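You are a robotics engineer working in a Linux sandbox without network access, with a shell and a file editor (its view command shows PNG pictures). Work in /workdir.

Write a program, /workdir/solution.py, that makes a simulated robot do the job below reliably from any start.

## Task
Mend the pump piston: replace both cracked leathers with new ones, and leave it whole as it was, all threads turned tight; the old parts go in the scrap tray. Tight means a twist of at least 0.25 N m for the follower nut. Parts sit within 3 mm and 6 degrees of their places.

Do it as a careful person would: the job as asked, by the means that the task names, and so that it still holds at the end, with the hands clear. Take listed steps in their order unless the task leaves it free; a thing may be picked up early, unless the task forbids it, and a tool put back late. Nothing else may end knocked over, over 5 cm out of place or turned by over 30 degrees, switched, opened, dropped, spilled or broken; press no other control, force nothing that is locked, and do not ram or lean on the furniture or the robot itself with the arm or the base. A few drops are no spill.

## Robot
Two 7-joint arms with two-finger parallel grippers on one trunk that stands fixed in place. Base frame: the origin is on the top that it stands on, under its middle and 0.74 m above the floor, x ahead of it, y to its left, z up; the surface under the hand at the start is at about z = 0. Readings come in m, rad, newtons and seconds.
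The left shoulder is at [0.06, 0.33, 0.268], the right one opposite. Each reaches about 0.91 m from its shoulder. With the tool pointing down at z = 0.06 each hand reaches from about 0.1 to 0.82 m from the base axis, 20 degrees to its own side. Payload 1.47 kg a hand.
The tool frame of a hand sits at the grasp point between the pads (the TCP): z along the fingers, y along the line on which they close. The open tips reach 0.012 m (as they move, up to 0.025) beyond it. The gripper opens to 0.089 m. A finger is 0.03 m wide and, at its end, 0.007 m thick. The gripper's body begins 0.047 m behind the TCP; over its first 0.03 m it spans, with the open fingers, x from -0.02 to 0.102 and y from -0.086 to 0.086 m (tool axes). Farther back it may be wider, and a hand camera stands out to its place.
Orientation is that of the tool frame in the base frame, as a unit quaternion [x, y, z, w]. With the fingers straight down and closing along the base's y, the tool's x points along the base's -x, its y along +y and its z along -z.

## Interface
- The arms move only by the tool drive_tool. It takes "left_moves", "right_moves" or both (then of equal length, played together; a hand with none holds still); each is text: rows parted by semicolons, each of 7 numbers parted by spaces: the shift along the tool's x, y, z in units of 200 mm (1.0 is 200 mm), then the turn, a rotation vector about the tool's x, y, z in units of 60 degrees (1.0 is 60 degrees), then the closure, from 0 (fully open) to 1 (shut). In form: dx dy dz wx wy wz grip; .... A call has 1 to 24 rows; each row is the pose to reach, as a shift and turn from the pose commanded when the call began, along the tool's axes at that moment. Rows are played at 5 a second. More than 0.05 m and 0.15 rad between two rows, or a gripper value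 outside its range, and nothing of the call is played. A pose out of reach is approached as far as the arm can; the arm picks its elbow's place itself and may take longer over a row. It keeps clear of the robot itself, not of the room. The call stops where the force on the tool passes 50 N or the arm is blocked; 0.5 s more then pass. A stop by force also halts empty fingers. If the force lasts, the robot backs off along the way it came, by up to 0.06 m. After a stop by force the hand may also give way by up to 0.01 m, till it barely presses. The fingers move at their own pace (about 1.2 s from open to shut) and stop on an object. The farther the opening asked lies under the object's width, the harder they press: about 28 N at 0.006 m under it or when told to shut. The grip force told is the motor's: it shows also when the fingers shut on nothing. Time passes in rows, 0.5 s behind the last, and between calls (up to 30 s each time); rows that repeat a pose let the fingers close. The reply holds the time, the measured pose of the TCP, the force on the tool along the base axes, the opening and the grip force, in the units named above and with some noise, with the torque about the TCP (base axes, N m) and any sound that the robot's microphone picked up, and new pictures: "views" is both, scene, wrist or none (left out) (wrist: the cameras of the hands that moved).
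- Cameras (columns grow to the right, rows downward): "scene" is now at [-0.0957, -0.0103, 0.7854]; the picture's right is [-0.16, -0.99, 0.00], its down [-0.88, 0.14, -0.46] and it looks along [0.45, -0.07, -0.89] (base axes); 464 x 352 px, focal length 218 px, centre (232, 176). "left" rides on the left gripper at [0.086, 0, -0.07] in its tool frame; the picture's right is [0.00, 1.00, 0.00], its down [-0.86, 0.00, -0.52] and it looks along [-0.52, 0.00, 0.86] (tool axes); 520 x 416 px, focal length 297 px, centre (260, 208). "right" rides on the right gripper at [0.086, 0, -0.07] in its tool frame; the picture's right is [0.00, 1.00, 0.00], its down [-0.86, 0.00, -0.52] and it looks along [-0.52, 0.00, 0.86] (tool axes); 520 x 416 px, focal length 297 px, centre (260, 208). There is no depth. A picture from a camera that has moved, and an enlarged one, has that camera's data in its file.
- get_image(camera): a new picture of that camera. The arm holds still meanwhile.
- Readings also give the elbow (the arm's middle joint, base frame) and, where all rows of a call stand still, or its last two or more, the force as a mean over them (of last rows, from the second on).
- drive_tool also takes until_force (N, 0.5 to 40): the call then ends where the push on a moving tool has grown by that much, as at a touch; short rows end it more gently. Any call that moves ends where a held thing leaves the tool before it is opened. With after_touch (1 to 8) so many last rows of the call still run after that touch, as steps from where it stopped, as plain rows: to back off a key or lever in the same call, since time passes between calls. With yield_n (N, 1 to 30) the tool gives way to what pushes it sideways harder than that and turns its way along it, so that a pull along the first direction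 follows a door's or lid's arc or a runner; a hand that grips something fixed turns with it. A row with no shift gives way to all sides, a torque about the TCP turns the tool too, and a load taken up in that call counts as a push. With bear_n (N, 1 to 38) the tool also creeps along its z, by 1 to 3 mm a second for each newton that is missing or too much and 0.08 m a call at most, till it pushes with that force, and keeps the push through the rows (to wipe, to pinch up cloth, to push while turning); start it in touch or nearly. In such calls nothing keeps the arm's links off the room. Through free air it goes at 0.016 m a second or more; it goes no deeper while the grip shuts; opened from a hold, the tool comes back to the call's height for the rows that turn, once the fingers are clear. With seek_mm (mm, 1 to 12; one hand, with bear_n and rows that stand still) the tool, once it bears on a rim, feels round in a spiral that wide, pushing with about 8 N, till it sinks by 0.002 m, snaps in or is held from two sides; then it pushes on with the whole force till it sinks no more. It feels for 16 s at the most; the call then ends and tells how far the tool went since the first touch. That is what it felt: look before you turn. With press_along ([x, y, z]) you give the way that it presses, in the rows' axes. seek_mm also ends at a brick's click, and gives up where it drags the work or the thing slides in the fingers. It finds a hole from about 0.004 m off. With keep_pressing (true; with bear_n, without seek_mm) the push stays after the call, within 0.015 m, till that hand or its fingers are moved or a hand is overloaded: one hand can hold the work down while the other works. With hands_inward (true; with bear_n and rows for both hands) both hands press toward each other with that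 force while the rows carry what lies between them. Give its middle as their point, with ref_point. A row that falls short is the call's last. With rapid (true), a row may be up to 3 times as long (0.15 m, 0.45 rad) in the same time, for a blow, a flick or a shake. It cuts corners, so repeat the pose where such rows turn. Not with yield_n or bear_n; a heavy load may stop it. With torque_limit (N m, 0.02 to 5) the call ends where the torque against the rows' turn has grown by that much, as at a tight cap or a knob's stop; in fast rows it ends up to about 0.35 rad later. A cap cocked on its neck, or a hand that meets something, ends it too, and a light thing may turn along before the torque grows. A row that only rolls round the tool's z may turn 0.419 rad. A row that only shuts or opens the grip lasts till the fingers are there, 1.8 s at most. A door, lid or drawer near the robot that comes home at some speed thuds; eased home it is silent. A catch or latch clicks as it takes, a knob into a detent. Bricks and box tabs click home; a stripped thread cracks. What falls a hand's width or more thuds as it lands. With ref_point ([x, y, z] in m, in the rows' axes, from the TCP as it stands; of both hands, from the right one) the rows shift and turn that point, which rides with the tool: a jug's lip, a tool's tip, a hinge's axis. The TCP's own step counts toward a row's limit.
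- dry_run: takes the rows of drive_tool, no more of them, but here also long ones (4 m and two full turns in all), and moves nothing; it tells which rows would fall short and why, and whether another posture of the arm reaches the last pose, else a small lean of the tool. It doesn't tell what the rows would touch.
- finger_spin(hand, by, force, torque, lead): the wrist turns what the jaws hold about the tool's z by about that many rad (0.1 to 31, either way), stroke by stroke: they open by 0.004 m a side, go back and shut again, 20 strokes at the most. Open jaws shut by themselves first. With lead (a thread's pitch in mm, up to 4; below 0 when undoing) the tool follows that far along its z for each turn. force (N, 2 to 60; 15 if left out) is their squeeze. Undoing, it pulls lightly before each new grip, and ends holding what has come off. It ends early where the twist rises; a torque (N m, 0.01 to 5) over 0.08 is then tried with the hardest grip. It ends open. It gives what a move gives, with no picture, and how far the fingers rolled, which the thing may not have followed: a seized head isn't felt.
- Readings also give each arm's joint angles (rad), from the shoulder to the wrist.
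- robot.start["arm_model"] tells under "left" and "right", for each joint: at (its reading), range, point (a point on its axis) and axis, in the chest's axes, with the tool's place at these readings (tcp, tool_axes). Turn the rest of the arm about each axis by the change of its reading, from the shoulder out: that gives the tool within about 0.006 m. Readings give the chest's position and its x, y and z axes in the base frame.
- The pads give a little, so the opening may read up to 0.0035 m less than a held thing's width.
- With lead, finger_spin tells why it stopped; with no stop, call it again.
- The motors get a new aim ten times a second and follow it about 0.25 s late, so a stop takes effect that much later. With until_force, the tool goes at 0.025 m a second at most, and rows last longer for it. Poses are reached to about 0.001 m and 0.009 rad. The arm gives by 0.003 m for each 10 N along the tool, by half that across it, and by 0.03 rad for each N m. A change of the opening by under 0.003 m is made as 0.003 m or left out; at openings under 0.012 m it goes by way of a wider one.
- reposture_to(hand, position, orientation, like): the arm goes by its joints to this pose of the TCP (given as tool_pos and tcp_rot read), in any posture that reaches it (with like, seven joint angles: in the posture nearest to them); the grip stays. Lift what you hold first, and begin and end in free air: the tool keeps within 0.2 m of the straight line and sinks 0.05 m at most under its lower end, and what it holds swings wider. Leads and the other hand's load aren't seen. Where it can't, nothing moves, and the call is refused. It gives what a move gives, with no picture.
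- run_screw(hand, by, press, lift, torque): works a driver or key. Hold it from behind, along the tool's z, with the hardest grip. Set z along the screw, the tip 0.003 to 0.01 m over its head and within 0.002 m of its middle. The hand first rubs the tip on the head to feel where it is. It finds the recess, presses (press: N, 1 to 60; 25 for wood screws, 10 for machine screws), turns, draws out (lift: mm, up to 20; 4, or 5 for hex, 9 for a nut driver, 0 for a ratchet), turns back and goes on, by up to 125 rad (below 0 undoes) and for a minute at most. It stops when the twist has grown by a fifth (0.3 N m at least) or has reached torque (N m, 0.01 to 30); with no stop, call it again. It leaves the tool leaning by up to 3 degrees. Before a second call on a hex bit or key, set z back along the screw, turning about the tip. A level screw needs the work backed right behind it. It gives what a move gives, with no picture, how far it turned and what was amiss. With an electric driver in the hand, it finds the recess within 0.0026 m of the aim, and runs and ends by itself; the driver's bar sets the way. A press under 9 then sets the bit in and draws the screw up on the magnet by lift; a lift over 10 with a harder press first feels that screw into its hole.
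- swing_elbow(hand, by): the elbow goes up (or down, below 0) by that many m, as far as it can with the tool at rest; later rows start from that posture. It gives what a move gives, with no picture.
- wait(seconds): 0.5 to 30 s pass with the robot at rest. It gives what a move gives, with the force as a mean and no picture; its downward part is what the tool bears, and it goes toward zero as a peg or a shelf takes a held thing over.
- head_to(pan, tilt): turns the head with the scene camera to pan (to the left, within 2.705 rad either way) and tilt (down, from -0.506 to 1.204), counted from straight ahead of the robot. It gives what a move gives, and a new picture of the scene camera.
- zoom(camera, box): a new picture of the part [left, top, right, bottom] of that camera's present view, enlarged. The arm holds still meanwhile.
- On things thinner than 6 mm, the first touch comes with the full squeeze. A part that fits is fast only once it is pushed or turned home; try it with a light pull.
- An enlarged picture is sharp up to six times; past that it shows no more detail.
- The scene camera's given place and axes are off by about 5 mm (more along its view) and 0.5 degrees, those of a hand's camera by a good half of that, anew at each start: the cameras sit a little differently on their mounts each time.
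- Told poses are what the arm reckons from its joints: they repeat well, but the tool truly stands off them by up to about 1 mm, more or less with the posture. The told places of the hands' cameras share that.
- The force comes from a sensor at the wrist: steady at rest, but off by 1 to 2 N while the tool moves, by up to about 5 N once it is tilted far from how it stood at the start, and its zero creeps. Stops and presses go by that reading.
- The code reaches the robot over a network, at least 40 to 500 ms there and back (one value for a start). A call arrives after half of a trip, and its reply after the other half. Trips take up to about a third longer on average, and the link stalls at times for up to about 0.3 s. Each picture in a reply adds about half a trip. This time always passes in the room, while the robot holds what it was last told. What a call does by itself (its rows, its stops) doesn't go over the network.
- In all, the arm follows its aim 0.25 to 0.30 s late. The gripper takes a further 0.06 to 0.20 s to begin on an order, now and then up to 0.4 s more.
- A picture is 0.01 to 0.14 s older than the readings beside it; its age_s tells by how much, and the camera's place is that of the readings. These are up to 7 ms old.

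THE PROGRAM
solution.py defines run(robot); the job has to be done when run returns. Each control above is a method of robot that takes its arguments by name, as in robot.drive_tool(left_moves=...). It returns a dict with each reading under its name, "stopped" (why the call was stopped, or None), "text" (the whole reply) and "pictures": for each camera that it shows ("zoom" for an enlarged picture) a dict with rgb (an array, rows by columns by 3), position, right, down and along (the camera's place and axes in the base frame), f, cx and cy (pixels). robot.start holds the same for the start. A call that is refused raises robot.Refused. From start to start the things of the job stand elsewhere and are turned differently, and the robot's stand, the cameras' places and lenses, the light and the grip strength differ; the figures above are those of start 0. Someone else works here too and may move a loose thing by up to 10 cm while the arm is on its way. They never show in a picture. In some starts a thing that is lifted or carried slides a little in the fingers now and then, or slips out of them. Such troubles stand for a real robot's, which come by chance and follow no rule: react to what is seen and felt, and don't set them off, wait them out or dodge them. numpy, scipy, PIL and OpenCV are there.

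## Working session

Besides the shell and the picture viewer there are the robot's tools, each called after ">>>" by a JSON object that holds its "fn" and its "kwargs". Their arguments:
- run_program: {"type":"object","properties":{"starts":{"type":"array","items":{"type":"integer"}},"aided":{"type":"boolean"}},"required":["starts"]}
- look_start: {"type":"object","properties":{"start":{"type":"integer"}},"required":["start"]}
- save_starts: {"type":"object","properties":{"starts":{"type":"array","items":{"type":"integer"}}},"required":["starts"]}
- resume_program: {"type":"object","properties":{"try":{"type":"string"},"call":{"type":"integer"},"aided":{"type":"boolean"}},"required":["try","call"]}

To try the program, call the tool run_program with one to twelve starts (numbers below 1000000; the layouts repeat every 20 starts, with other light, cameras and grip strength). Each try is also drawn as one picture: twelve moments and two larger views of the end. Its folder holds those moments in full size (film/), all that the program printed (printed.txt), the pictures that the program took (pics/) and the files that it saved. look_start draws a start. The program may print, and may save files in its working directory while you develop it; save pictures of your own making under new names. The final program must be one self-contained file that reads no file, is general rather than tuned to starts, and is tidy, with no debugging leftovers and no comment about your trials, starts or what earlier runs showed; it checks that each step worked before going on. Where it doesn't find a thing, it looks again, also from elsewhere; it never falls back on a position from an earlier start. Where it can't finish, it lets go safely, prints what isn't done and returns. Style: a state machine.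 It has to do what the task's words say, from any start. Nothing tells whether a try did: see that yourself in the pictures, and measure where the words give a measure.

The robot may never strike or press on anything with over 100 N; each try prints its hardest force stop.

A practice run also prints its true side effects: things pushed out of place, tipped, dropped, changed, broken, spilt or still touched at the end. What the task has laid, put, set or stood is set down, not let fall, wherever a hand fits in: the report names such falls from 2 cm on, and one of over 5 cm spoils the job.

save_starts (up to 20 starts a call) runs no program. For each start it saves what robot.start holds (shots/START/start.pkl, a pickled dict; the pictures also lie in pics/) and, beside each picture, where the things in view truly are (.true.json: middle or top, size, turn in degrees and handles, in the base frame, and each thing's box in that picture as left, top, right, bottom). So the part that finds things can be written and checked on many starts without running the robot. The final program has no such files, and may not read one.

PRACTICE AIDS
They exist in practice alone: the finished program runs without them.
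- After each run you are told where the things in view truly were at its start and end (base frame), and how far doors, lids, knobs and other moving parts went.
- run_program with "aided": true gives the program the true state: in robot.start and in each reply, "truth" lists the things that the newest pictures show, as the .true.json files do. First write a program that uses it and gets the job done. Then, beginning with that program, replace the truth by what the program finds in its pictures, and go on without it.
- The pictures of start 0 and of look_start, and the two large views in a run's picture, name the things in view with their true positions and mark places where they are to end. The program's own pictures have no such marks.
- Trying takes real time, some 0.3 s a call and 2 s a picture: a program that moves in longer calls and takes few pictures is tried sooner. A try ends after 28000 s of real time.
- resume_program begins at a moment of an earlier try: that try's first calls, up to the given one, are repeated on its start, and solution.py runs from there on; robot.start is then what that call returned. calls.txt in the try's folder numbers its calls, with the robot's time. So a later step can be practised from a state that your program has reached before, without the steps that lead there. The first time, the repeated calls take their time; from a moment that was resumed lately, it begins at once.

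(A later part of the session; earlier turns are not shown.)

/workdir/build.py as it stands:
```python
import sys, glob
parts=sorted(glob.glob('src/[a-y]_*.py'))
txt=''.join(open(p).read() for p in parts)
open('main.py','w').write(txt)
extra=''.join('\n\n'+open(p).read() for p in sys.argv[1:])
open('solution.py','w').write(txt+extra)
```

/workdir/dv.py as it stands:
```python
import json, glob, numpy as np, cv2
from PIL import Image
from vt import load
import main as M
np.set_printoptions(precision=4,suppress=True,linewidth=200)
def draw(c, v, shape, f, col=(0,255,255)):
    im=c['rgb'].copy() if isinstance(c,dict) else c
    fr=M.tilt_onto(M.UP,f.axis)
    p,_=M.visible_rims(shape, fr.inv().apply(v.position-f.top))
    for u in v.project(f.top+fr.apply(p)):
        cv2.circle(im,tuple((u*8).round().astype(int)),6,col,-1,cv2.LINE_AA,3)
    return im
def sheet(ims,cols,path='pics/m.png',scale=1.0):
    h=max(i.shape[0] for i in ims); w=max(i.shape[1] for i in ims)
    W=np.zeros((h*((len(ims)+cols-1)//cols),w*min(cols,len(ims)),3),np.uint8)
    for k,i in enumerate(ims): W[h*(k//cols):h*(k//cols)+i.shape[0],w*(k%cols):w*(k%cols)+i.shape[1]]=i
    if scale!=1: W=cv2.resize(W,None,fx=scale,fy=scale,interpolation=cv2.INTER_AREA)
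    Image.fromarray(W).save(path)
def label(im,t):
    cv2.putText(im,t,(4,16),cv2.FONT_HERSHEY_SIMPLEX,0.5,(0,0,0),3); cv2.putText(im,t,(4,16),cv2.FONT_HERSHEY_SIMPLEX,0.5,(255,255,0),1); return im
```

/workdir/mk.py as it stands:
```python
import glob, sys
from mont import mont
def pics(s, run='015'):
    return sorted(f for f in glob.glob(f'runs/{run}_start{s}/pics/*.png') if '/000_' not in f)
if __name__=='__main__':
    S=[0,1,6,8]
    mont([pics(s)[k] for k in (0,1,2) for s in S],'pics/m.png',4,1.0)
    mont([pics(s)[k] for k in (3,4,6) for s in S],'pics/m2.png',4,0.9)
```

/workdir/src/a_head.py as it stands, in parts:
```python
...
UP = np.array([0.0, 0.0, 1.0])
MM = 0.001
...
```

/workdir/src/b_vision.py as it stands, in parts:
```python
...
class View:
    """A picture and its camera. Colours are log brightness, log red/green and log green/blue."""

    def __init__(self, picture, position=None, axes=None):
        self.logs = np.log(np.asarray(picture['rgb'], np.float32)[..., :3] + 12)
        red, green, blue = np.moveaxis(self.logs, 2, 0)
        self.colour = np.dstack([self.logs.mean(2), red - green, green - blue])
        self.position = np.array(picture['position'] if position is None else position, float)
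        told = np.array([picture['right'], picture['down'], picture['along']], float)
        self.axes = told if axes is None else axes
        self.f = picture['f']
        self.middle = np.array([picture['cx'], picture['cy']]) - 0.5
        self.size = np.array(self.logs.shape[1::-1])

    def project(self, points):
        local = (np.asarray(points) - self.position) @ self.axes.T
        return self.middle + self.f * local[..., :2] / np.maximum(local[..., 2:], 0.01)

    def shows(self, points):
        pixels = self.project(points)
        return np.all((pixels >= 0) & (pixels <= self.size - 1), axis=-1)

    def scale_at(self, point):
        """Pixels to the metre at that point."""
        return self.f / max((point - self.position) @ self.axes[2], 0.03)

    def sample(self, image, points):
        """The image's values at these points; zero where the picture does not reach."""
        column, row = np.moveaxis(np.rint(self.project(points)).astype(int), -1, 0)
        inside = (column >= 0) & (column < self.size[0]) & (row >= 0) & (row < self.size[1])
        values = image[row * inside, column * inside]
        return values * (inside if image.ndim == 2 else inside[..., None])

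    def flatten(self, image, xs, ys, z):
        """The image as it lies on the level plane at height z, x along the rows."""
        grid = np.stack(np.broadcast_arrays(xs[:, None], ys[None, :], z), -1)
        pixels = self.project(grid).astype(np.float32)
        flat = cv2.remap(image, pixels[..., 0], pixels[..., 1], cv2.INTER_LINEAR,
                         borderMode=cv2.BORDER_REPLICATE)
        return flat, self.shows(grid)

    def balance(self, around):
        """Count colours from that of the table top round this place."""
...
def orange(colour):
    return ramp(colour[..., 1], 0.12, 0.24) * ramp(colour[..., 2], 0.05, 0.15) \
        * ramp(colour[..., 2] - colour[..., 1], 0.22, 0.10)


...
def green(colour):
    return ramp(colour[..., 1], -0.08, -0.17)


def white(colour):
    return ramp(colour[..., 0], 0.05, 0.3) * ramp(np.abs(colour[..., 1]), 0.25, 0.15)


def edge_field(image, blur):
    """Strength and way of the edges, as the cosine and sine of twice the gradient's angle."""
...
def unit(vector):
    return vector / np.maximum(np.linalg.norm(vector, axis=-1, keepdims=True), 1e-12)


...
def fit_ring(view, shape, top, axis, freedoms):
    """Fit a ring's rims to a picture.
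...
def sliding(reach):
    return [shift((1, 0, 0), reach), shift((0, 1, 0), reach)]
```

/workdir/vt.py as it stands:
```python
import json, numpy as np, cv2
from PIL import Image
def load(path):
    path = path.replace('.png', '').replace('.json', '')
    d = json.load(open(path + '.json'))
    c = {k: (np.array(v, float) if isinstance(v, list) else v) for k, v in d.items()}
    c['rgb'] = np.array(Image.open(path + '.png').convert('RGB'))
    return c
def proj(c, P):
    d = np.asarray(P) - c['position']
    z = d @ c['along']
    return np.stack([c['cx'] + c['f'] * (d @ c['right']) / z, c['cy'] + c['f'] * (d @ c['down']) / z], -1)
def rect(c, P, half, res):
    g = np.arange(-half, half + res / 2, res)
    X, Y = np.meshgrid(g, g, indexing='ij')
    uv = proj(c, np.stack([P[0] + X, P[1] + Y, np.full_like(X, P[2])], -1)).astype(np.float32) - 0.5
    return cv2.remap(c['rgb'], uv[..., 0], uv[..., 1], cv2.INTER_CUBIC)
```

View /workdir/pics/m.png

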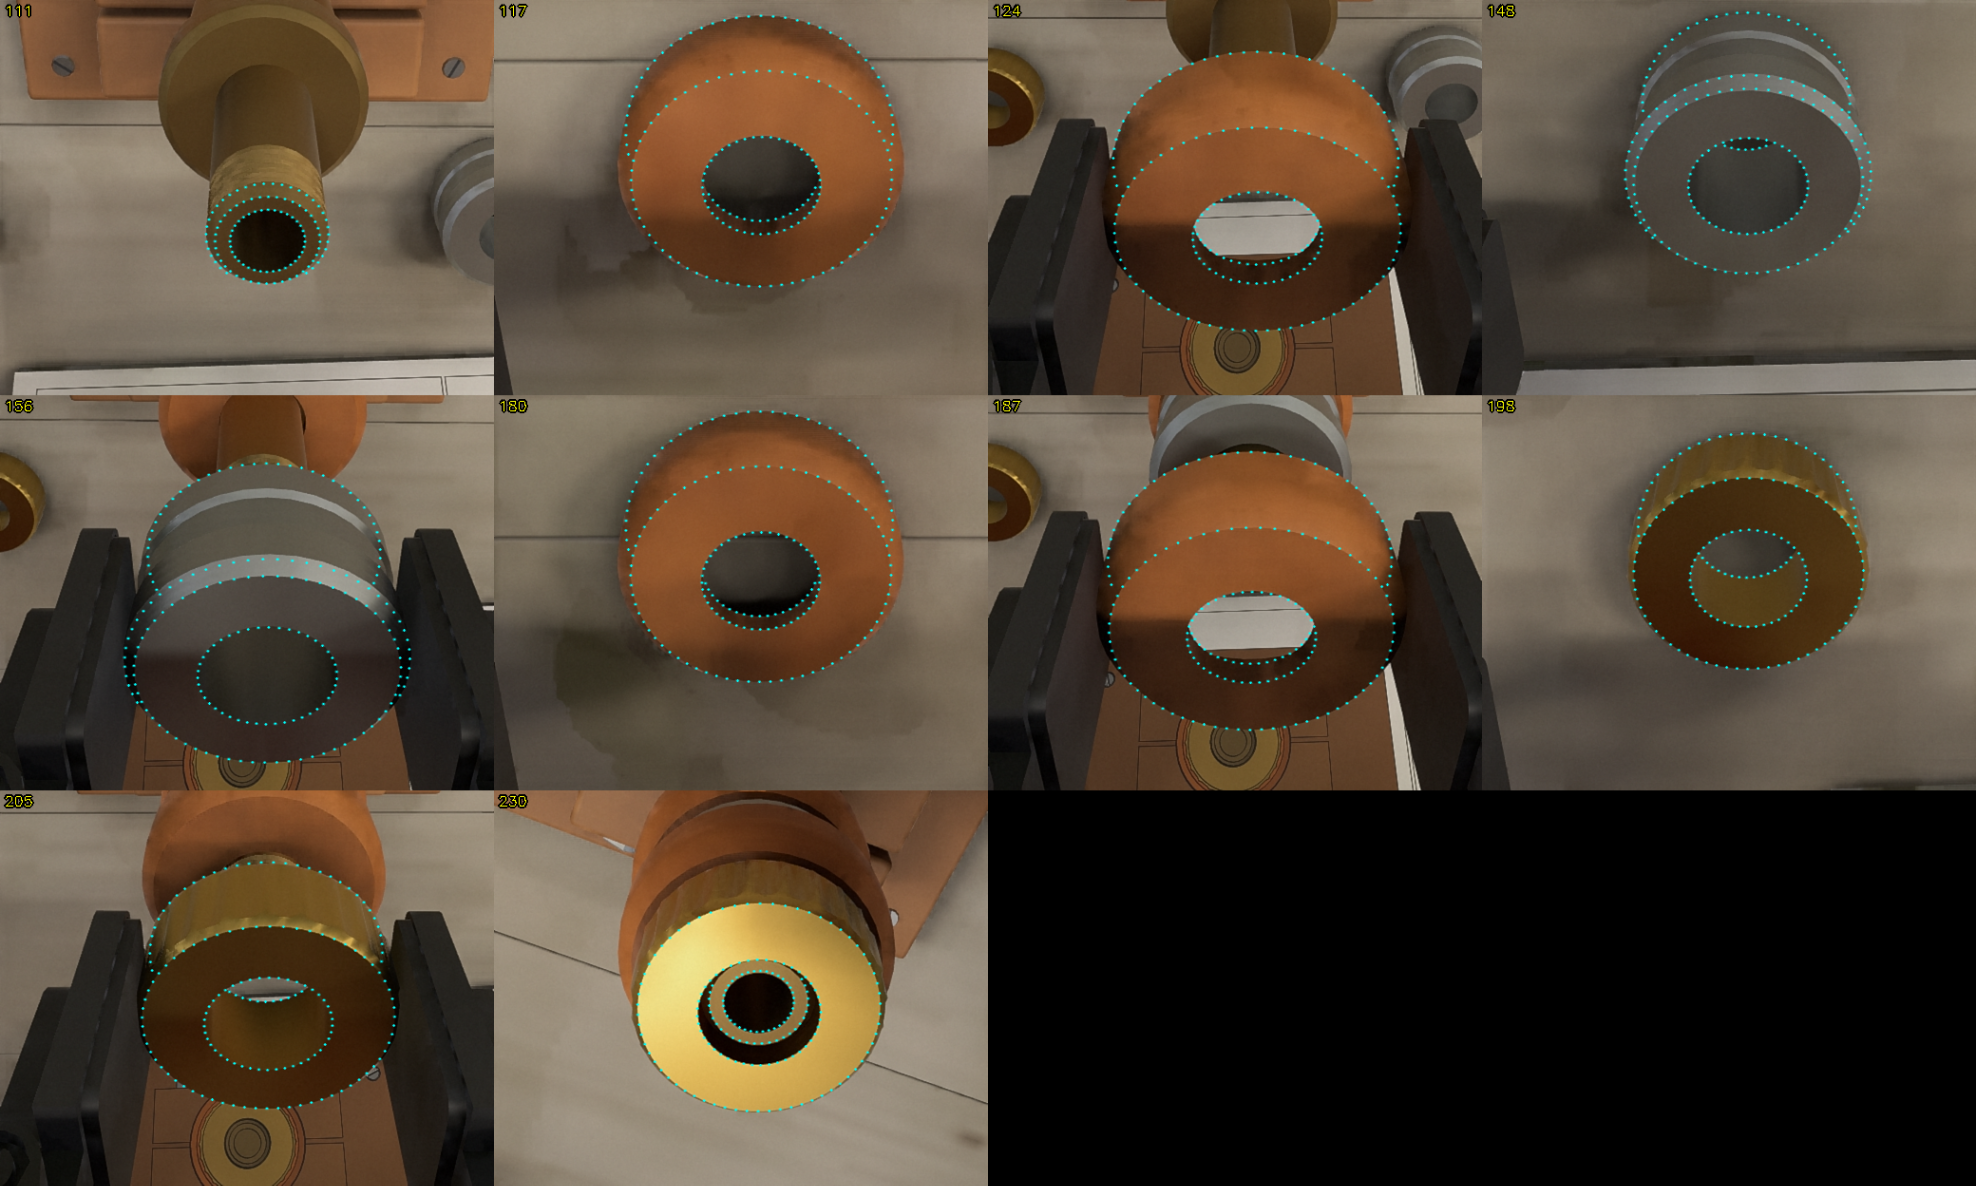

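```bash
cd /workdir && cat > src/c_find.py <<'E'


def spot_rings(view, shape, tint, z, around, reach, count=6):
    """Likely places of a level ring whose top face is at height z, the best first."""
    cell = 1.5 * MM
    steps = np.arange(-reach - 0.03, reach + 0.03, cell)
    xs, ys = around[0] + steps, around[1] + steps
    logs, shown = view.flatten(view.logs, xs, ys, z)
    colour, _ = view.flatten(view.colour, xs, ys, z)
    edges = edge_field(logs, 0.8) * shown[..., None]
    row, column = np.mgrid[-20:21, -20:21] * cell
    distance, twice = np.hypot(row, column), 2 * np.arctan2(row, column)
    hole, face = shape.inner[0][0], shape.outer[0][0]

    def mean_over(image, mask, factor=1.0):
        return cv2.filter2D(image.astype(np.float32), -1, (mask * factor / mask.sum()).astype(np.float32))

    def roundness(radius):
        rim = np.exp(-((distance - radius) / cell) ** 2)
        return mean_over(edges[..., 0], rim, np.cos(twice)) + mean_over(edges[..., 1], rim, np.sin(twice))

    tinted = mean_over(tint(colour) * shown, (distance > hole + 2 * MM) & (distance < face - 2 * MM))
    score = np.maximum(roundness(hole) + roundness((face + shape.radius) / 2), 0) / 2 * tinted
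    score *= np.hypot(steps[:, None], steps[None, :]) <= reach
    places = []
    while len(places) < count and score.max() > 0.12:
        i, j = np.unravel_index(np.argmax(score), score.shape)
        places.append(np.array([xs[i], ys[j], z]))
        score[max(i - 12, 0):i + 13, max(j - 12, 0):j + 13] = 0
    return places


@dataclass
class Placing:
    """Where a thing stands on the table, and how well a picture bears that out."""
    x: float
    y: float
    yaw: float
    score: float = 1.0

    def to_base(self, points):
        return Rotation.from_euler('z', self.yaw).apply(points) + [self.x, self.y, 0]

    def to_own(self, points):
        return Rotation.from_euler('z', -self.yaw).apply(np.asarray(points) - [self.x, self.y, 0])


def fit_outline(view, image, outline, start, reach, swing, step):
    """Place a flat quadrilateral so that the image is high just inside it and low just outside."""
    corners = np.array(outline, float)
    sides = np.roll(corners, -1, 0) - corners
    inward = unit(np.roll(sides, -1, 0))
    along = np.linspace(0.1, 0.9, 9)[:, None, None]
    lever = np.abs(corners[:, :2]).max()
    best = start
    while True:
        inside, outside = ((corners + along * sides + way * 0.8 * step * inward).reshape(-1, 3) for way in (1, -1))
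        spread = np.arange(-round(reach / step), round(reach / step) + 1) * step
        places = np.stack(np.meshgrid(best.x + spread, best.y + spread, [0.0]), -1).reshape(-1, 1, 3)
        tried = []
        for yaw in best.yaw + np.linspace(-swing, swing, 2 * int(np.ceil(swing * lever / step)) + 1):
            turn = Rotation.from_euler('z', yaw)
            contrast = view.sample(image, places + turn.apply(inside)) - view.sample(image, places + turn.apply(outside))
            scores = (contrast * view.shows(places + turn.apply(outside))).mean(1)
            tried.append(Placing(*places[np.argmax(scores), 0, :2], yaw, scores.max()))
        best = max(tried, key=lambda placing: placing.score)
        if step < 2.5 * MM or step * view.scale_at(best.to_base(corners).mean(0)) < 2.0:
            return best
        reach, swing, step = 1.5 * step, 1.5 * step / lever, step / 2


def level_outline(length, width, z):
    return [(a * length / 2, b * width / 2, z) for a, b in ((-1, -1), (1, -1), (1, 1), (-1, 1))]


TRAY_RIM = level_outline(0.160, 0.110, 0.028)
PLATE_TOP = level_outline(0.140, 0.080, 0.010)
LEAFLET_SHEET = [(0, -0.21, 0), (0.134, -0.21, 0.265), (0.134, 0.21, 0.265), (0, 0.21, 0)]
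E
python3 build.py; cat > t4.py <<'E'
from dv import *
from mk import pics
import time,sys
for s in range(12):
    T=json.load(open(f'shots/{s}/pics/000_scene.true.json'))['things']+json.load(open(f'runs/015_start{s}/truth.json'))
    g=lambda n:[t for t in T if t['name']==n and 'centre' in t]
    c=load(pics(s)[0]); v=M.View(c).balance([.25,0])
    o=f'{s:2d}'
    t=time.time()
    lf=M.fit_outline(v,M.white(v.colour),M.LEAFLET_SHEET,M.Placing(.35,0,0),0.4,1.4,0.02)
    L=g('leaflet')[0]; cen=lf.to_base([.0965,0,0])
    o+=f' leaf {np.round((cen[:2]-L["centre"][:2])*1000)} {(np.degrees(lf.yaw)-L["yaw"])%180-90:5.1f} {lf.score:.2f} {time.time()-t:.1f}s'
    t=time.time()
    tr=M.fit_outline(v,M.green(v.colour),M.TRAY_RIM,M.Placing(.3,0,0),0.55,1.57,0.018)
    L=g('scrap tray')[0]
    o+=f' tray {np.round((np.array([tr.x,tr.y])-L["centre"][:2])*1000)} {(np.degrees(tr.yaw)-L["yaw"]+90)%180-90:5.1f} {tr.score:.2f} {time.time()-t:.1f}s'
    t=time.time()
    tr=M.fit_outline(v,M.orange(v.colour),M.PLATE_TOP,M.Placing(.3,0,0),0.4,1.57,0.014)
    L=g('follower nut')[0]
    o+=f' plate {np.round((np.array([tr.x,tr.y])-L["centre"][:2])*1000)} {(np.degrees(tr.yaw)-L["yaw"]+90)%180-90:5.1f} {tr.score:.2f} {time.time()-t:.1f}s'
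    print(o)
    for k in range(5):
        c=load(pics(s)[k]); v=M.View(c).balance([.25,0]); o=f'    {k}'
        for nm,sh,tint,z in (('follower nut',M.NUT_ON_STUD,M.brass,.151),('new leather',M.LEATHER,M.orange,.016)):
            P=M.spot_rings(v,sh,tint,z,[.3,0],0.5)
            tp=np.array([t['centre'][:2] for t in g(nm)])
            o+=' | '
            for p in P:
                f=M.fit_ring(v,sh,p,M.UP,M.sliding(0.003))
                e=np.linalg.norm(tp-f.top[:2],axis=1).min()
                o+=f' {"ok" if e<0.02 else "XX"}{e*1000:.0f}:{f.support:.2f}/{tint(f.colour).mean():.2f}'
        print(o)
E
python3 t4.py
```

```text
 0 leaf [-0.  5.]  -0.2 0.61 0.2s tray [-21.   6.]  -0.2 0.68 0.2s plate [290. -34.]  -5.5 0.48 0.2s
    0 |  ok11:0.72/0.99 XX171:0.32/0.81 XX171:0.36/0.42 |  ok9:0.79/1.00 ok7:0.78/1.00 XX607:0.57/1.00 XX254:0.28/0.85 XX290:0.22/0.79 XX408:0.38/0.71
    1 |  ok10:0.78/1.00 XX172:0.30/0.68 |  ok7:0.83/1.00 XX256:0.25/0.91 XX151:0.18/0.78 XX149:0.29/0.97 XX236:0.23/0.65 XX111:0.17/0.84
    2 |  ok10:0.79/1.00 XX170:0.32/0.70 XX171:0.42/0.49 |  ok7:0.77/1.00 ok9:0.80/1.00 XX256:0.26/0.89 XX149:0.35/0.97 XX288:0.27/0.92 XX290:0.22/0.77
    3 |  ok5:0.86/1.00 XX205:0.34/0.50 XX161:0.30/0.33 |  ok4:0.89/1.00 ok5:0.90/1.00 XX263:0.24/0.98 XX402:0.29/0.59 XX236:0.17/0.70 XX133:0.29/0.89
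    4 |  ok3:0.92/1.00 |  ok4:0.86/1.00 ok5:0.89/1.00 XX152:0.26/0.90 XX181:0.24/0.73 XX130:0.25/0.83 XX150:0.15/0.68
 1 leaf [13. -5.]  -1.8 0.76 0.1s tray [-8.  0.]  -3.4 0.93 0.2s plate [202. -51.] -11.3 0.73 0.2s
    0 |  XX102:0.52/0.91 ok3:0.61/0.88 XX263:0.59/0.52 |  ok3:0.67/1.00 ok6:0.64/1.00 XX419:0.47/0.97 XX390:0.39/0.70 XX156:0.20/0.96 XX368:0.22/0.96
    1 |  ok3:0.80/1.00 XX101:0.65/1.00 |  ok4:0.86/1.00 XX160:0.27/0.97 XX161:0.21/0.87 XX138:0.20/0.92 XX111:0.23/0.99 XX97:0.21/0.87
    2 |  ok3:0.79/1.00 XX101:0.62/1.00 XX267:0.37/0.53 |  ok4:0.85/1.00 ok4:0.83/1.00 XX160:0.26/0.99 XX138:0.19/0.90 XX159:0.22/0.87 XX110:0.22/0.98
    3 |  ok5:0.89/1.00 XX128:0.50/0.62 |  ok5:0.88/1.00 ok6:0.86/1.00 XX138:0.28/0.99 XX78:0.10/0.73 XX153:0.19/0.89 XX159:0.17/0.93
    4 |  ok4:0.88/1.00 |  ok3:0.86/1.00 ok4:0.83/1.00 XX93:0.27/0.97 XX106:0.18/0.86 XX56:0.18/0.75 XX85:0.20/0.81
 2 leaf [8. 3.]   1.0 0.61 0.1s tray [6. 5.]  -3.4 0.83 0.2s plate [230.  -9.]   0.0 0.70 0.2s
    0 |  XX123:0.59/0.89 ok7:0.78/0.97 XX285:0.47/0.52 |  ok8:0.80/1.00 ok7:0.78/1.00 XX497:0.56/1.00 XX175:0.22/0.87 XX391:0.35/0.63 XX220:0.25/0.89
    1 |  ok7:0.79/1.00 XX123:0.68/1.00 |  XX282:0.29/0.99 XX172:0.27/0.92 XX222:0.22/0.99 XX216:0.18/0.86 XX307:0.21/0.60 XX285:0.14/0.96
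    2 |  ok7:0.80/1.00 XX122:0.63/0.99 XX287:0.38/0.63 |  ok7:0.88/1.00 ok8:0.88/1.00 XX170:0.25/0.89 XX283:0.31/0.97 XX163:0.20/0.94 XX224:0.30/0.98
    3 |  ok3:0.94/1.00 XX143:0.56/0.69 |  ok4:0.90/1.00 ok3:0.90/1.00 XX165:0.23/0.98 XX151:0.18/0.93 XX205:0.16/0.93 XX222:0.20/0.70
    4 |  ok5:0.90/1.00 |  ok2:0.91/1.00 ok3:0.87/1.00 XX232:0.24/0.99 XX242:0.27/0.99 XX249:0.23/0.71 XX191:0.20/0.79
 3 leaf [17. 10.]  -0.6 0.48 0.2s tray [-7.  1.]  -0.2 0.74 0.2s plate [-4. -6.]   0.0 0.70 0.2s
    0 |  ok4:0.64/1.00 XX200:0.29/0.82 XX178:0.28/0.43 |  ok4:0.80/1.00 ok4:0.73/1.00 XX264:0.24/0.79 XX181:0.33/0.80 XX358:0.34/0.75 XX100:0.15/0.88
    1 |  ok4:0.84/1.00 |  ok4:0.83/1.00 XX179:0.30/0.91 XX111:0.30/0.98 XX84:0.21/0.98 XX172:0.28/0.73 XX165:0.23/0.81
    2 |  ok3:0.86/1.00 XX178:0.36/0.48 |  ok3:0.84/1.00 ok4:0.82/1.00 XX109:0.30/0.98 XX264:0.27/0.90 XX179:0.30/0.88 XX264:0.20/0.81
    3 |  ok5:0.95/1.00 XX213:0.35/0.50 XX164:0.40/0.36 |  ok5:0.87/1.00 ok5:0.87/1.00 XX172:0.17/0.86 XX356:0.24/0.58 XX291:0.13/0.99 XX157:0.17/0.67
    4 |  ok4:0.90/1.00 |  ok5:0.85/1.00 ok5:0.85/1.00 XX83:0.28/0.87 XX246:0.08/0.77 XX106:0.11/0.62 XX92:0.24/0.74
 4 leaf [21. -0.]  -0.3 0.59 0.2s tray [1. 9.]   3.0 0.94 0.2s plate [-1.  5.]   0.0 0.80 0.2s
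    0 |  XX114:0.58/0.69 ok5:0.79/0.99 XX277:0.52/0.54 |  ok6:0.77/1.00 ok5:0.77/1.00 XX552:0.53/1.00 XX547:0.30/0.54 XX118:0.26/0.90 XX292:0.21/0.84
    1 |  ok5:0.86/1.00 XX115:0.66/1.00 |  ok5:0.89/1.00 XX163:0.23/0.98 XX111:0.22/0.99 XX282:0.27/0.85 XX297:0.21/0.81 XX297:0.09/0.92
    2 |  ok5:0.86/1.00 XX115:0.65/1.00 XX280:0.10/0.40 |  ok5:0.89/1.00 ok6:0.90/1.00 XX120:0.27/0.98 XX282:0.26/0.87 XX298:0.21/0.83 XX170:0.19/0.97
    3 |  ok3:0.89/1.00 XX138:0.55/0.80 |  ok3:0.90/1.00 XX276:0.26/0.98 XX131:0.11/0.77 XX287:0.21/0.90 ok13:0.41/0.53 XX116:0.15/0.83
    4 |  ok2:0.81/1.00 |  ok2:0.91/1.00 ok2:0.92/1.00 XX136:0.29/1.00 XX123:0.29/0.97 XX113:0.27/0.96 XX153:0.25/0.75
 5 leaf [-1.  5.]  -2.0 0.65 0.2s tray [-8.  9.]  -0.2 0.77 0.2s plate [-1.  5.]  -0.0 0.75 0.2s
    0 |  XX175:0.58/0.89 ok6:0.61/0.92 XX268:0.44/0.79 |  ok9:0.74/1.00 ok9:0.75/1.00 XX205:0.17/0.95 XX458:0.19/0.96 XX454:0.20/0.71 XX236:0.27/0.63
    1 |  ok5:0.87/1.00 XX175:0.54/1.00 |  XX235:0.23/0.83 XX198:0.20/0.96 XX236:0.27/0.85 XX145:0.17/0.96 XX305:0.12/0.89 XX218:0.12/0.81
    2 |  ok5:0.89/1.00 XX177:0.48/0.80 |  ok9:0.77/1.00 ok8:0.77/1.00 XX233:0.25/0.80 XX206:0.25/0.95 XX237:0.23/0.71 XX145:0.27/0.86
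    3 |  ok6:0.92/1.00 XX193:0.52/0.73 XX263:0.39/0.43 |  ok5:0.88/1.00 ok6:0.87/1.00 XX225:0.31/0.95 XX226:0.21/0.95 XX144:0.18/0.66 XX134:0.12/0.74
    4 |  ok4:0.84/1.00 |  ok3:0.90/1.00 ok2:0.81/1.00 XX148:0.26/1.00 XX154:0.21/0.86 XX169:0.14/0.71 XX114:0.22/0.81Traceback (most recent call last):
  File "/workdir/t4.py", line 15, in <module>
    L=g('scrap tray')[0]
      ~~~~~~~~~~~~~~~^^^
IndexError: list index out of range
```

```bash
cd /workdir && cat >> src/a_head.py <<'E'

STUD_TOP = 0.147
SEATS = (0.104, 0.131, 0.135, 0.151)    # top faces on the piston: leather, spacer, leather, nut
TRAY_FLOOR = 0.004
TIGHT = 0.25                            # N m asked for
TIGHTEN_TO = 0.40                       # N m aimed at


class Trouble(Exception):
    """A step did not work as it should."""
E
cat > src/d_arm.py <<'E'


# ------------------------------------------------------------------ moving

DOWN = Rotation.from_quat([0, 1, 0, 0])
FULL_GAP = 0.0889


def wrap(angle):
    return (angle + np.pi) % (2 * np.pi) - np.pi


def pointing_down(yaw, lean=0.0):
    return Rotation.from_euler('z', yaw) * DOWN * Rotation.from_euler('y', lean)


def tip_length(gap):
    """How far the finger tips stand out beyond the TCP at this opening."""
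    return np.interp(gap, (0.018, 0.036, 0.053, 0.071, 0.089), (0.0255, 0.0247, 0.0226, 0.0188, 0.0125))


@dataclass
class Pose:
    position: np.ndarray
    turn: Rotation

    @property
    def yaw(self):
        _, _, z, w = (self.turn * DOWN.inv()).as_quat()
        return wrap(2 * np.arctan2(z, w))

    @property
    def slant(self):
        return (Rotation.from_euler('z', -self.yaw) * self.turn * DOWN.inv()).as_rotvec()

    def raised(self, by):
        return Pose(self.position + by * UP, self.turn)

    def at_height(self, z):
        return self.raised(z - self.position[2])

    def to_base(self, points):
        return self.position + self.turn.apply(points)

    def to_tool(self, points):
        return self.turn.inv().apply(points - self.position)


def between(start, end, swing, shares):
    """Poses along the straight line, the yaw changing by swing on the way."""
    yaw, first, last = start.yaw, start.slant, end.slant
    return [Pose(start.position + share * (end.position - start.position),
                 Rotation.from_euler('z', yaw + share * swing)
                 * Rotation.from_rotvec(first + share * (last - first)) * DOWN) for share in shares]


class Arm:
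    """One arm with its hand and its camera."""

    def __init__(self, robot, side):
        self.robot, self.side = robot, side
        self.outward = 1 if side == 'left' else -1
        self.read(robot.start)
        self.closure = 1 - min(self.gap, FULL_GAP) / FULL_GAP
        picture = robot.start['pictures'][side]
        self.lens = View(picture, self.pose.to_tool(np.array(picture['position'])))
        self.lens.axes = self.pose.turn.inv().apply(self.lens.axes)
        self.mount_error = np.zeros(6)
        self.table_colour = np.zeros(3)
        self.parked = False

    def read(self, reply):
        def reading(name):
            return np.array(reply[f'{self.side}_{name}'], float)

        self.pose = Pose(reading('tool_pos'), Rotation.from_quat(reading('tcp_rot')))
        self.gap = float(reading('finger_gap'))
        self.force, self.torque = reading('contact_force'), reading('ft_torque')
        self.wrist = reading('joint angles')[-1]
        return reply

    def rows(self, poses):
        """The poses as rows for drive_tool; turns run on past half a circle without a jump."""
        rows, last = [], np.array([0.0, 0.0, 0.0, 1.0])
        for pose in poses:
            quaternion = (self.pose.turn.inv() * pose.turn).as_quat()
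            last = quaternion if quaternion @ last >= 0 else -quaternion
            turn = unit(last[:3]) * 2 * np.arctan2(np.linalg.norm(last[:3]), last[3])
            numbers = [*self.pose.to_tool(pose.position) / 0.2, *turn / np.radians(60), self.closure]
            rows.append(' '.join(f'{number:.5f}' for number in numbers))
        return {f'{self.side}_moves': '; '.join(rows)}

    def drive(self, poses, **options):
        self.parked = False
        return self.read(self.robot.drive_tool(**self.rows(poses), **options))['stopped']

    def wrist_at(self, pose):
        """About where the last joint will stand at this pose."""
        return wrap(self.wrist - wrap(pose.yaw - self.pose.yaw))

    def swing(self, start, end):
        """The change of yaw between two poses that keeps the last joint off its ends."""
        change = wrap(end.yaw - start.yaw)
        return change if abs(change) < 0.3 else self.wrist_at(start) - self.wrist_at(end)

    def sweep(self, route, shares):
        legs = zip([self.pose, *route], route)
        return [pose for start, end in legs for pose in between(start, end, self.swing(start, end), shares)]

    def can_follow(self, route):
        try:
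            return 'every row is in reach' in self.robot.dry_run(**self.rows(self.sweep(route, (0.33, 0.67, 1))))['text']
        except self.robot.Refused:
            return False

    def glide(self, goal, step, **options):
        """Go straight to goal in rows of that step at most. Returns why it stopped, if it did."""
        for _ in range(12):
            swing = self.swing(self.pose, goal)
            turn = abs(swing) + np.linalg.norm(goal.slant - self.pose.slant)
            needed = max(np.linalg.norm(goal.position - self.pose.position) / step, turn / 0.13, 1)
            ease = [0.3, 0.65] if needed > 2 and step > 0.01 else []
            lengths = np.cumsum([*ease, *[1] * int(np.ceil(needed - 2 * sum(ease))), *ease[::-1]])
            poses = between(self.pose, goal, swing, lengths / lengths[-1])
            stopped = self.drive(poses[:22], **options)
            if stopped or len(poses) <= 22:
                return stopped
        return 'it gets no nearer'

    def move(self, goal, step=0.035, **options):
        stopped = self.glide(goal, step, **options)
        if stopped:
            raise Trouble(f'the {self.side} arm stopped: {stopped}')
        if np.linalg.norm(goal.position - self.pose.position) > 6 * MM \
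                or (self.pose.turn.inv() * goal.turn).magnitude() > 0.06:
            raise Trouble(f'the {self.side} arm fell short of its goal')

    def settle(self, goal, within=0.3 * MM):
        """Work off the little that a move leaves over."""
        for _ in range(4):
            miss = goal.position - self.pose.position
            if np.hypot(miss[0], miss[1]) < within and abs(miss[2]) < 2.5 * within:
                return
            self.move(goal)

    def open_to(self, gap):
        self.closure = float(np.clip(1 - gap / FULL_GAP, 0, 1))
        self.drive([self.pose] * 2)

    def shut(self):
        self.closure = 1.0
        self.drive([self.pose] * 3)

    def spin(self, **options):
        reply = self.read(self.robot.finger_spin(hand=self.side, **options))
        self.closure = 1 - min(self.gap, FULL_GAP) / FULL_GAP
        return reply['stopped'] or ''

    def park(self):
        """Up and out to its own side, clear of the work and of the scene camera's view."""
        if self.parked:
            return
        if self.pose.position[2] < 0.33:
            self.glide(self.pose.at_height(0.33), 0.035)
        x, y, _ = self.pose.position
        rest = Pose(np.array([0.25, 0.32 * self.outward, 0.55]), pointing_down(self.outward))
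        for position in (np.array([np.clip(x, 0.25, 0.33), y, 0.45]), rest.position):
            self.glide(Pose(position, self.pose.turn), 0.04)
        try:
            self.read(self.robot.reposture_to(hand=self.side, position=rest.position.tolist(),
                                              orientation=rest.turn.as_quat().tolist(),
                                              like=[1.15, -0.7, -0.31, 1.51, -0.27, 2.29, -1.4]))
        except self.robot.Refused:
            self.glide(rest, 0.04)
        self.parked = True

    def view_of(self, picture):
        view = View(picture)
        view.position, view.axes = remount(view.position, view.axes, self.mount_error)
        return view

    def look(self):
        view = self.view_of(self.read(self.robot.get_image(camera=self.side))['pictures'][self.side])
        self.table_colour = view.balance(self.pose.position).table
        return view

    def look_closely(self, point, half=0.04):
        box = self.lens.box_round(self.pose.to_tool(point), half)
        view = self.view_of(self.read(self.robot.zoom(camera=self.side, box=box))['pictures']['zoom'])
        view.colour -= self.table_colour
        return view


def remount(position, axes, error):
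    """A camera's place and axes, put right by a shift and a turn in its own axes."""
    return position + error[:3] @ axes, Rotation.from_rotvec(error[3:]).as_matrix().T @ axes


def hand_points(gap):
    """Points on the outside of the fingers, the gripper and its camera, in the tool frame."""
    tip, half = tip_length(gap), gap / 2
    flank = ((tip, half), (tip, half + 0.007), (tip - 0.012, half + 0.011), (tip - 0.025, half + 0.014),
             (tip - 0.040, half + 0.020), (-0.035, half + 0.035))
    points = [(x, way * y, z) for z, y in flank for way in (1, -1) for x in (-0.015, 0, 0.015)]
    for z, back in ((-0.047, -0.02), (-0.077, -0.04), (-0.11, -0.04), (-0.15, -0.045), (-0.2, -0.045)):
        points += [(x, y, z) for x in np.linspace(back, 0.102, 8) for y in np.linspace(-0.086, 0.086, 11)]
    return np.array(points)


def box_distance(points, placing, length, width, top, at=(0, 0)):
    x, y, z = placing.to_own(points).T
    beyond = np.abs(x - at[0]) - length / 2, np.abs(y - at[1]) - width / 2, z - top
    return np.linalg.norm(np.maximum(beyond, 0), axis=0)


def post_distance(points, middle, radius, top):
    beyond = np.linalg.norm(points[:, :2] - middle[:2], axis=1) - radius, points[:, 2] - top
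    return np.linalg.norm(np.maximum(beyond, 0), axis=0)
E
python3 - <<'E'
p='/workdir/src/b_vision.py'
s=open(p).read()
s=s.replace('''    def sample(self, image, points):''','''    def box_round(self, point, half):
        """The part of the picture that shows so much to each side of a point."""
        reach = np.clip(half * self.scale_at(point) / self.size[1], 0.09, 0.5) * self.size
        middle = np.clip(self.project(point), reach, self.size - reach)
        return [int(round(edge)) for edge in (*(middle - reach), *(middle + reach))]

    def sample(self, image, points):''')
s=s.replace('''    def __init__(self, picture, position=None, axes=None):''','''    def __init__(self, picture, position=None):''')
s=s.replace('''        told = np.array([picture['right'], picture['down'], picture['along']], float)
        self.axes = told if axes is None else axes
''','''        self.axes = np.array([picture['right'], picture['down'], picture['along']], float)
''')
open(p,'w').write(s)
E
grep -h "stopped\|Stopped" -i runs/011_start2/printed.txt | head -5; grep -h -o "\] [a-z].*$" runs/0{07,08,09,10,11}_start2/printed.txt | sort | uniq -c | sort -rn | cut -c1-200 | head -12; cat runs/007_start2/printed.txt | cut -c1-330 | tail -12
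```

```text
   end dxy [ 0.3 -0.7] bottom 0.0982 [-180.    -0.5 -179.8] [ 0.  -0.2 -1.9] [ 0.04  0.   -0.01] [0.281, -0.11, 0.114] 0 t 334.9 1] | the right tool went since the first touch: [0.0001, -0.001, -0.0014] | stopped in row 4 (right hand): it sank and bears again, or is held from two sides; the commanded pose is now the measured 
   end dxy [ 0.  -0.1] bottom 0.1387 [-180.    -0.2 -179.9] [ 0.2  0.1 -2.5] [0.09 0.02 0.01] [0.283, -0.11, 0.152] 14 t 363.6 1] | stopped in row 9 (right hand): the force on the tool changed by as much as was asked; the commanded pose now lies on the row's line, as far along as the tool got
   rescue dxy [-2.  -0.1] bottom 0.0995 [179.4   1.  179.9] [ 0.1 -0.4 -2. ] [ 0.05  0.03 -0.01] [0.28, -0.11, 0.114] 0 t 375.3 1] | the right tool went since the first touch: [-0.0019, -0.0003, -0.0387] | stopped in row 4 (right hand): it sank and bears again, or is held from two sides; the commanded pose is now the measure
   end dxy [-1.1 -0.3] bottom 0.1002 [-179.9    0.8 -179.8] [ 1.1 -0.8 -1.7] [0.08 0.   0.  ] [0.279, -0.11, 0.114] 0 t 411.9 1] | the right tool went since the first touch: [-0.0018, -0.0003, -0.0006] | stopped in row 4 (right hand): it sank and bears again, or is held from two sides; the commanded pose is now the measure
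   end dxy [ 1.3 -0.8] bottom 0.0972 [ 1.779e+02  1.000e-01 -1.799e+02] [ 1.2  2.  -2. ] [ 0.1   0.05 -0.01] [0.28, -0.111, 0.114] 0 t 489.8 1] | the right tool went since the first touch: [0.0012, -0.0012, -0.0025] | stopped in row 4 (right hand): it sank and bears again, or is held from two sides; the commanded pose is now the measured
      1 ] rad about the base axes)", 'right hand would fall short': "row 2 (row 2: the arm would meet the robot's body; short by 0.096 m and 0.0 rad; no clear posture reaches the last pose from here; 
      1 ] gap 0.0889 F [ 0.2 -0.2 -0.4] T [0.06 0.   0.01] gf 0.0 q [ 0.956 -2.025 -1.262  3.063 -1.127  1.529 -3.061] None
      1 ] gap 0.0703 F [ 0.4 -0.5 -0.1] T [ 0.07  0.06 -0.01] gf 0.1 q [ 1.759  0.379 -0.934  2.393  0.562  0.592 -2.766] None
      1 ] gap 0.0703 F [ 0.1 -0.3 -0.1] T [ 0.05  0.02 -0.01] gf 0.1 q [ 1.653 -0.635 -0.859  2.683 -0.567  0.986 -1.906] None
      1 ] gap 0.0699 F [ 0.4 -0.4 -0.2] T [0.07 0.06 0.  ] gf 0.0 q [ 1.028 -0.56  -0.208  2.536 -0.12   1.166 -2.236] None
      1 ] gap 0.0699 F [ 0.3 -0.4  0. ] T [ 0.06  0.05 -0.01] gf 0.0 q [ 1.841 -0.574 -1.655  2.676 -1.014  0.689 -2.075] None
      1 ] gap 0.0699 F [ 0.3 -0.2 -0.3] T [0.04 0.05 0.  ] gf 0.1 q [ 1.855  0.532 -0.595  2.073  0.466  0.668 -2.189] None
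      1 ] gap 0.0699 F [ 0.1 -0.3 -0.3] T [ 0.05  0.02 -0.02] gf 0.1 q [ 1.642 -0.616 -0.86   2.695 -0.564  0.96  -1.915] None
      1 ] gap 0.0695 F [ 0.1 -0.2 -0.1] T [ 0.03  0.02 -0.01] gf 0.1 q [ 1.674  0.663 -0.689  1.927  0.597  0.77  -2.496] None
      1 ] gap 0.0695 F [ 0.   0.  -0.1] T [ 0.    0.01 -0.01] gf 0.1 q [ 1.686 -0.56  -0.942  2.726 -0.597  0.862 -1.906] None
      1 ] gap 0.0631 F [-0.1 -0.2  0. ] T [ 0.01  0.   -0.01] gf 0.0 q [ 1.723 -0.738 -0.878  2.644 -0.621  1.107 -3.067] None
      1 ] gap 0.0631 F [ 0.3 -0.3 -0.3] T [ 0.06  0.05 -0.01] gf 0.1 q [ 0.009 -0.621  0.742  2.653  0.478  1.033  2.665] None
spin t=142.7 [ 0.2802 -0.1101  0.1723] [ 109.8    0.2 -179.7] gap 0.0422 F [-0.1 -0.1 -1.6] T [ 0.01 -0.02  0.  ] gf 26.8 q [ 1.805 -0.824 -0.929  2.623 -0.688  1.182 -3.004] it has come off its thread and is still held
    fingers rolled: -12.566 | strokes: 5 | stopped: it has come off its thread and is still held
       follower nut [0.28, -0.11, 0.154] 42.0 1 [0.146, 0.162]
lifted t=145.0 [ 0.2804 -0.1102  0.2204] [ 109.8    0.2 -179.5] gap 0.0604 F [ 0.   0.2 -0.2] T [-0.02  0.01 -0.01] gf 0.0 q [ 1.901 -0.951 -0.881  2.519 -0.695  1.393 -2.941] None
yaw 1.2253906136070876
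 t=150.6 [ 0.2801 -0.1094  0.2207] [-179.9    0.  -179.8] gap 0.0604 F [ 0.2 -0.4  0. ] T [0.06 0.04 0.  ] gf 0.0 q [ 1.644 -0.749 -0.723  2.538 -0.492  1.25  -1.902] None
       new leather [0.21, 0.155, 0.008] -79.0 0 [0.0, 0.016]
       new leather [0.334, 0.134, 0.008] 43.0 0 [0.0, 0.016]
       follower nut [0.28, -0.11, 0.149] 41.0 0 [0.141, 0.157]
       cracked leather [0.28, -0.11, 0.096] -90.0 0 [0.088, 0.104]
       cracked leather [0.28, -0.11, 0.127] -90.0 0 [0.119, 0.135]
{'stopped': None, 'text': "right hand would fall short: row 2 (row 2: the arm would meet the robot's body; short by 0.096 m and 0.0 rad; no clear posture reaches the last pose from here; it does with the tool turned by [0.0, 0.262, 0.0] rad about the base axes)", 'right hand would fall short': "row 2 (row 2: the arm would meet t
```

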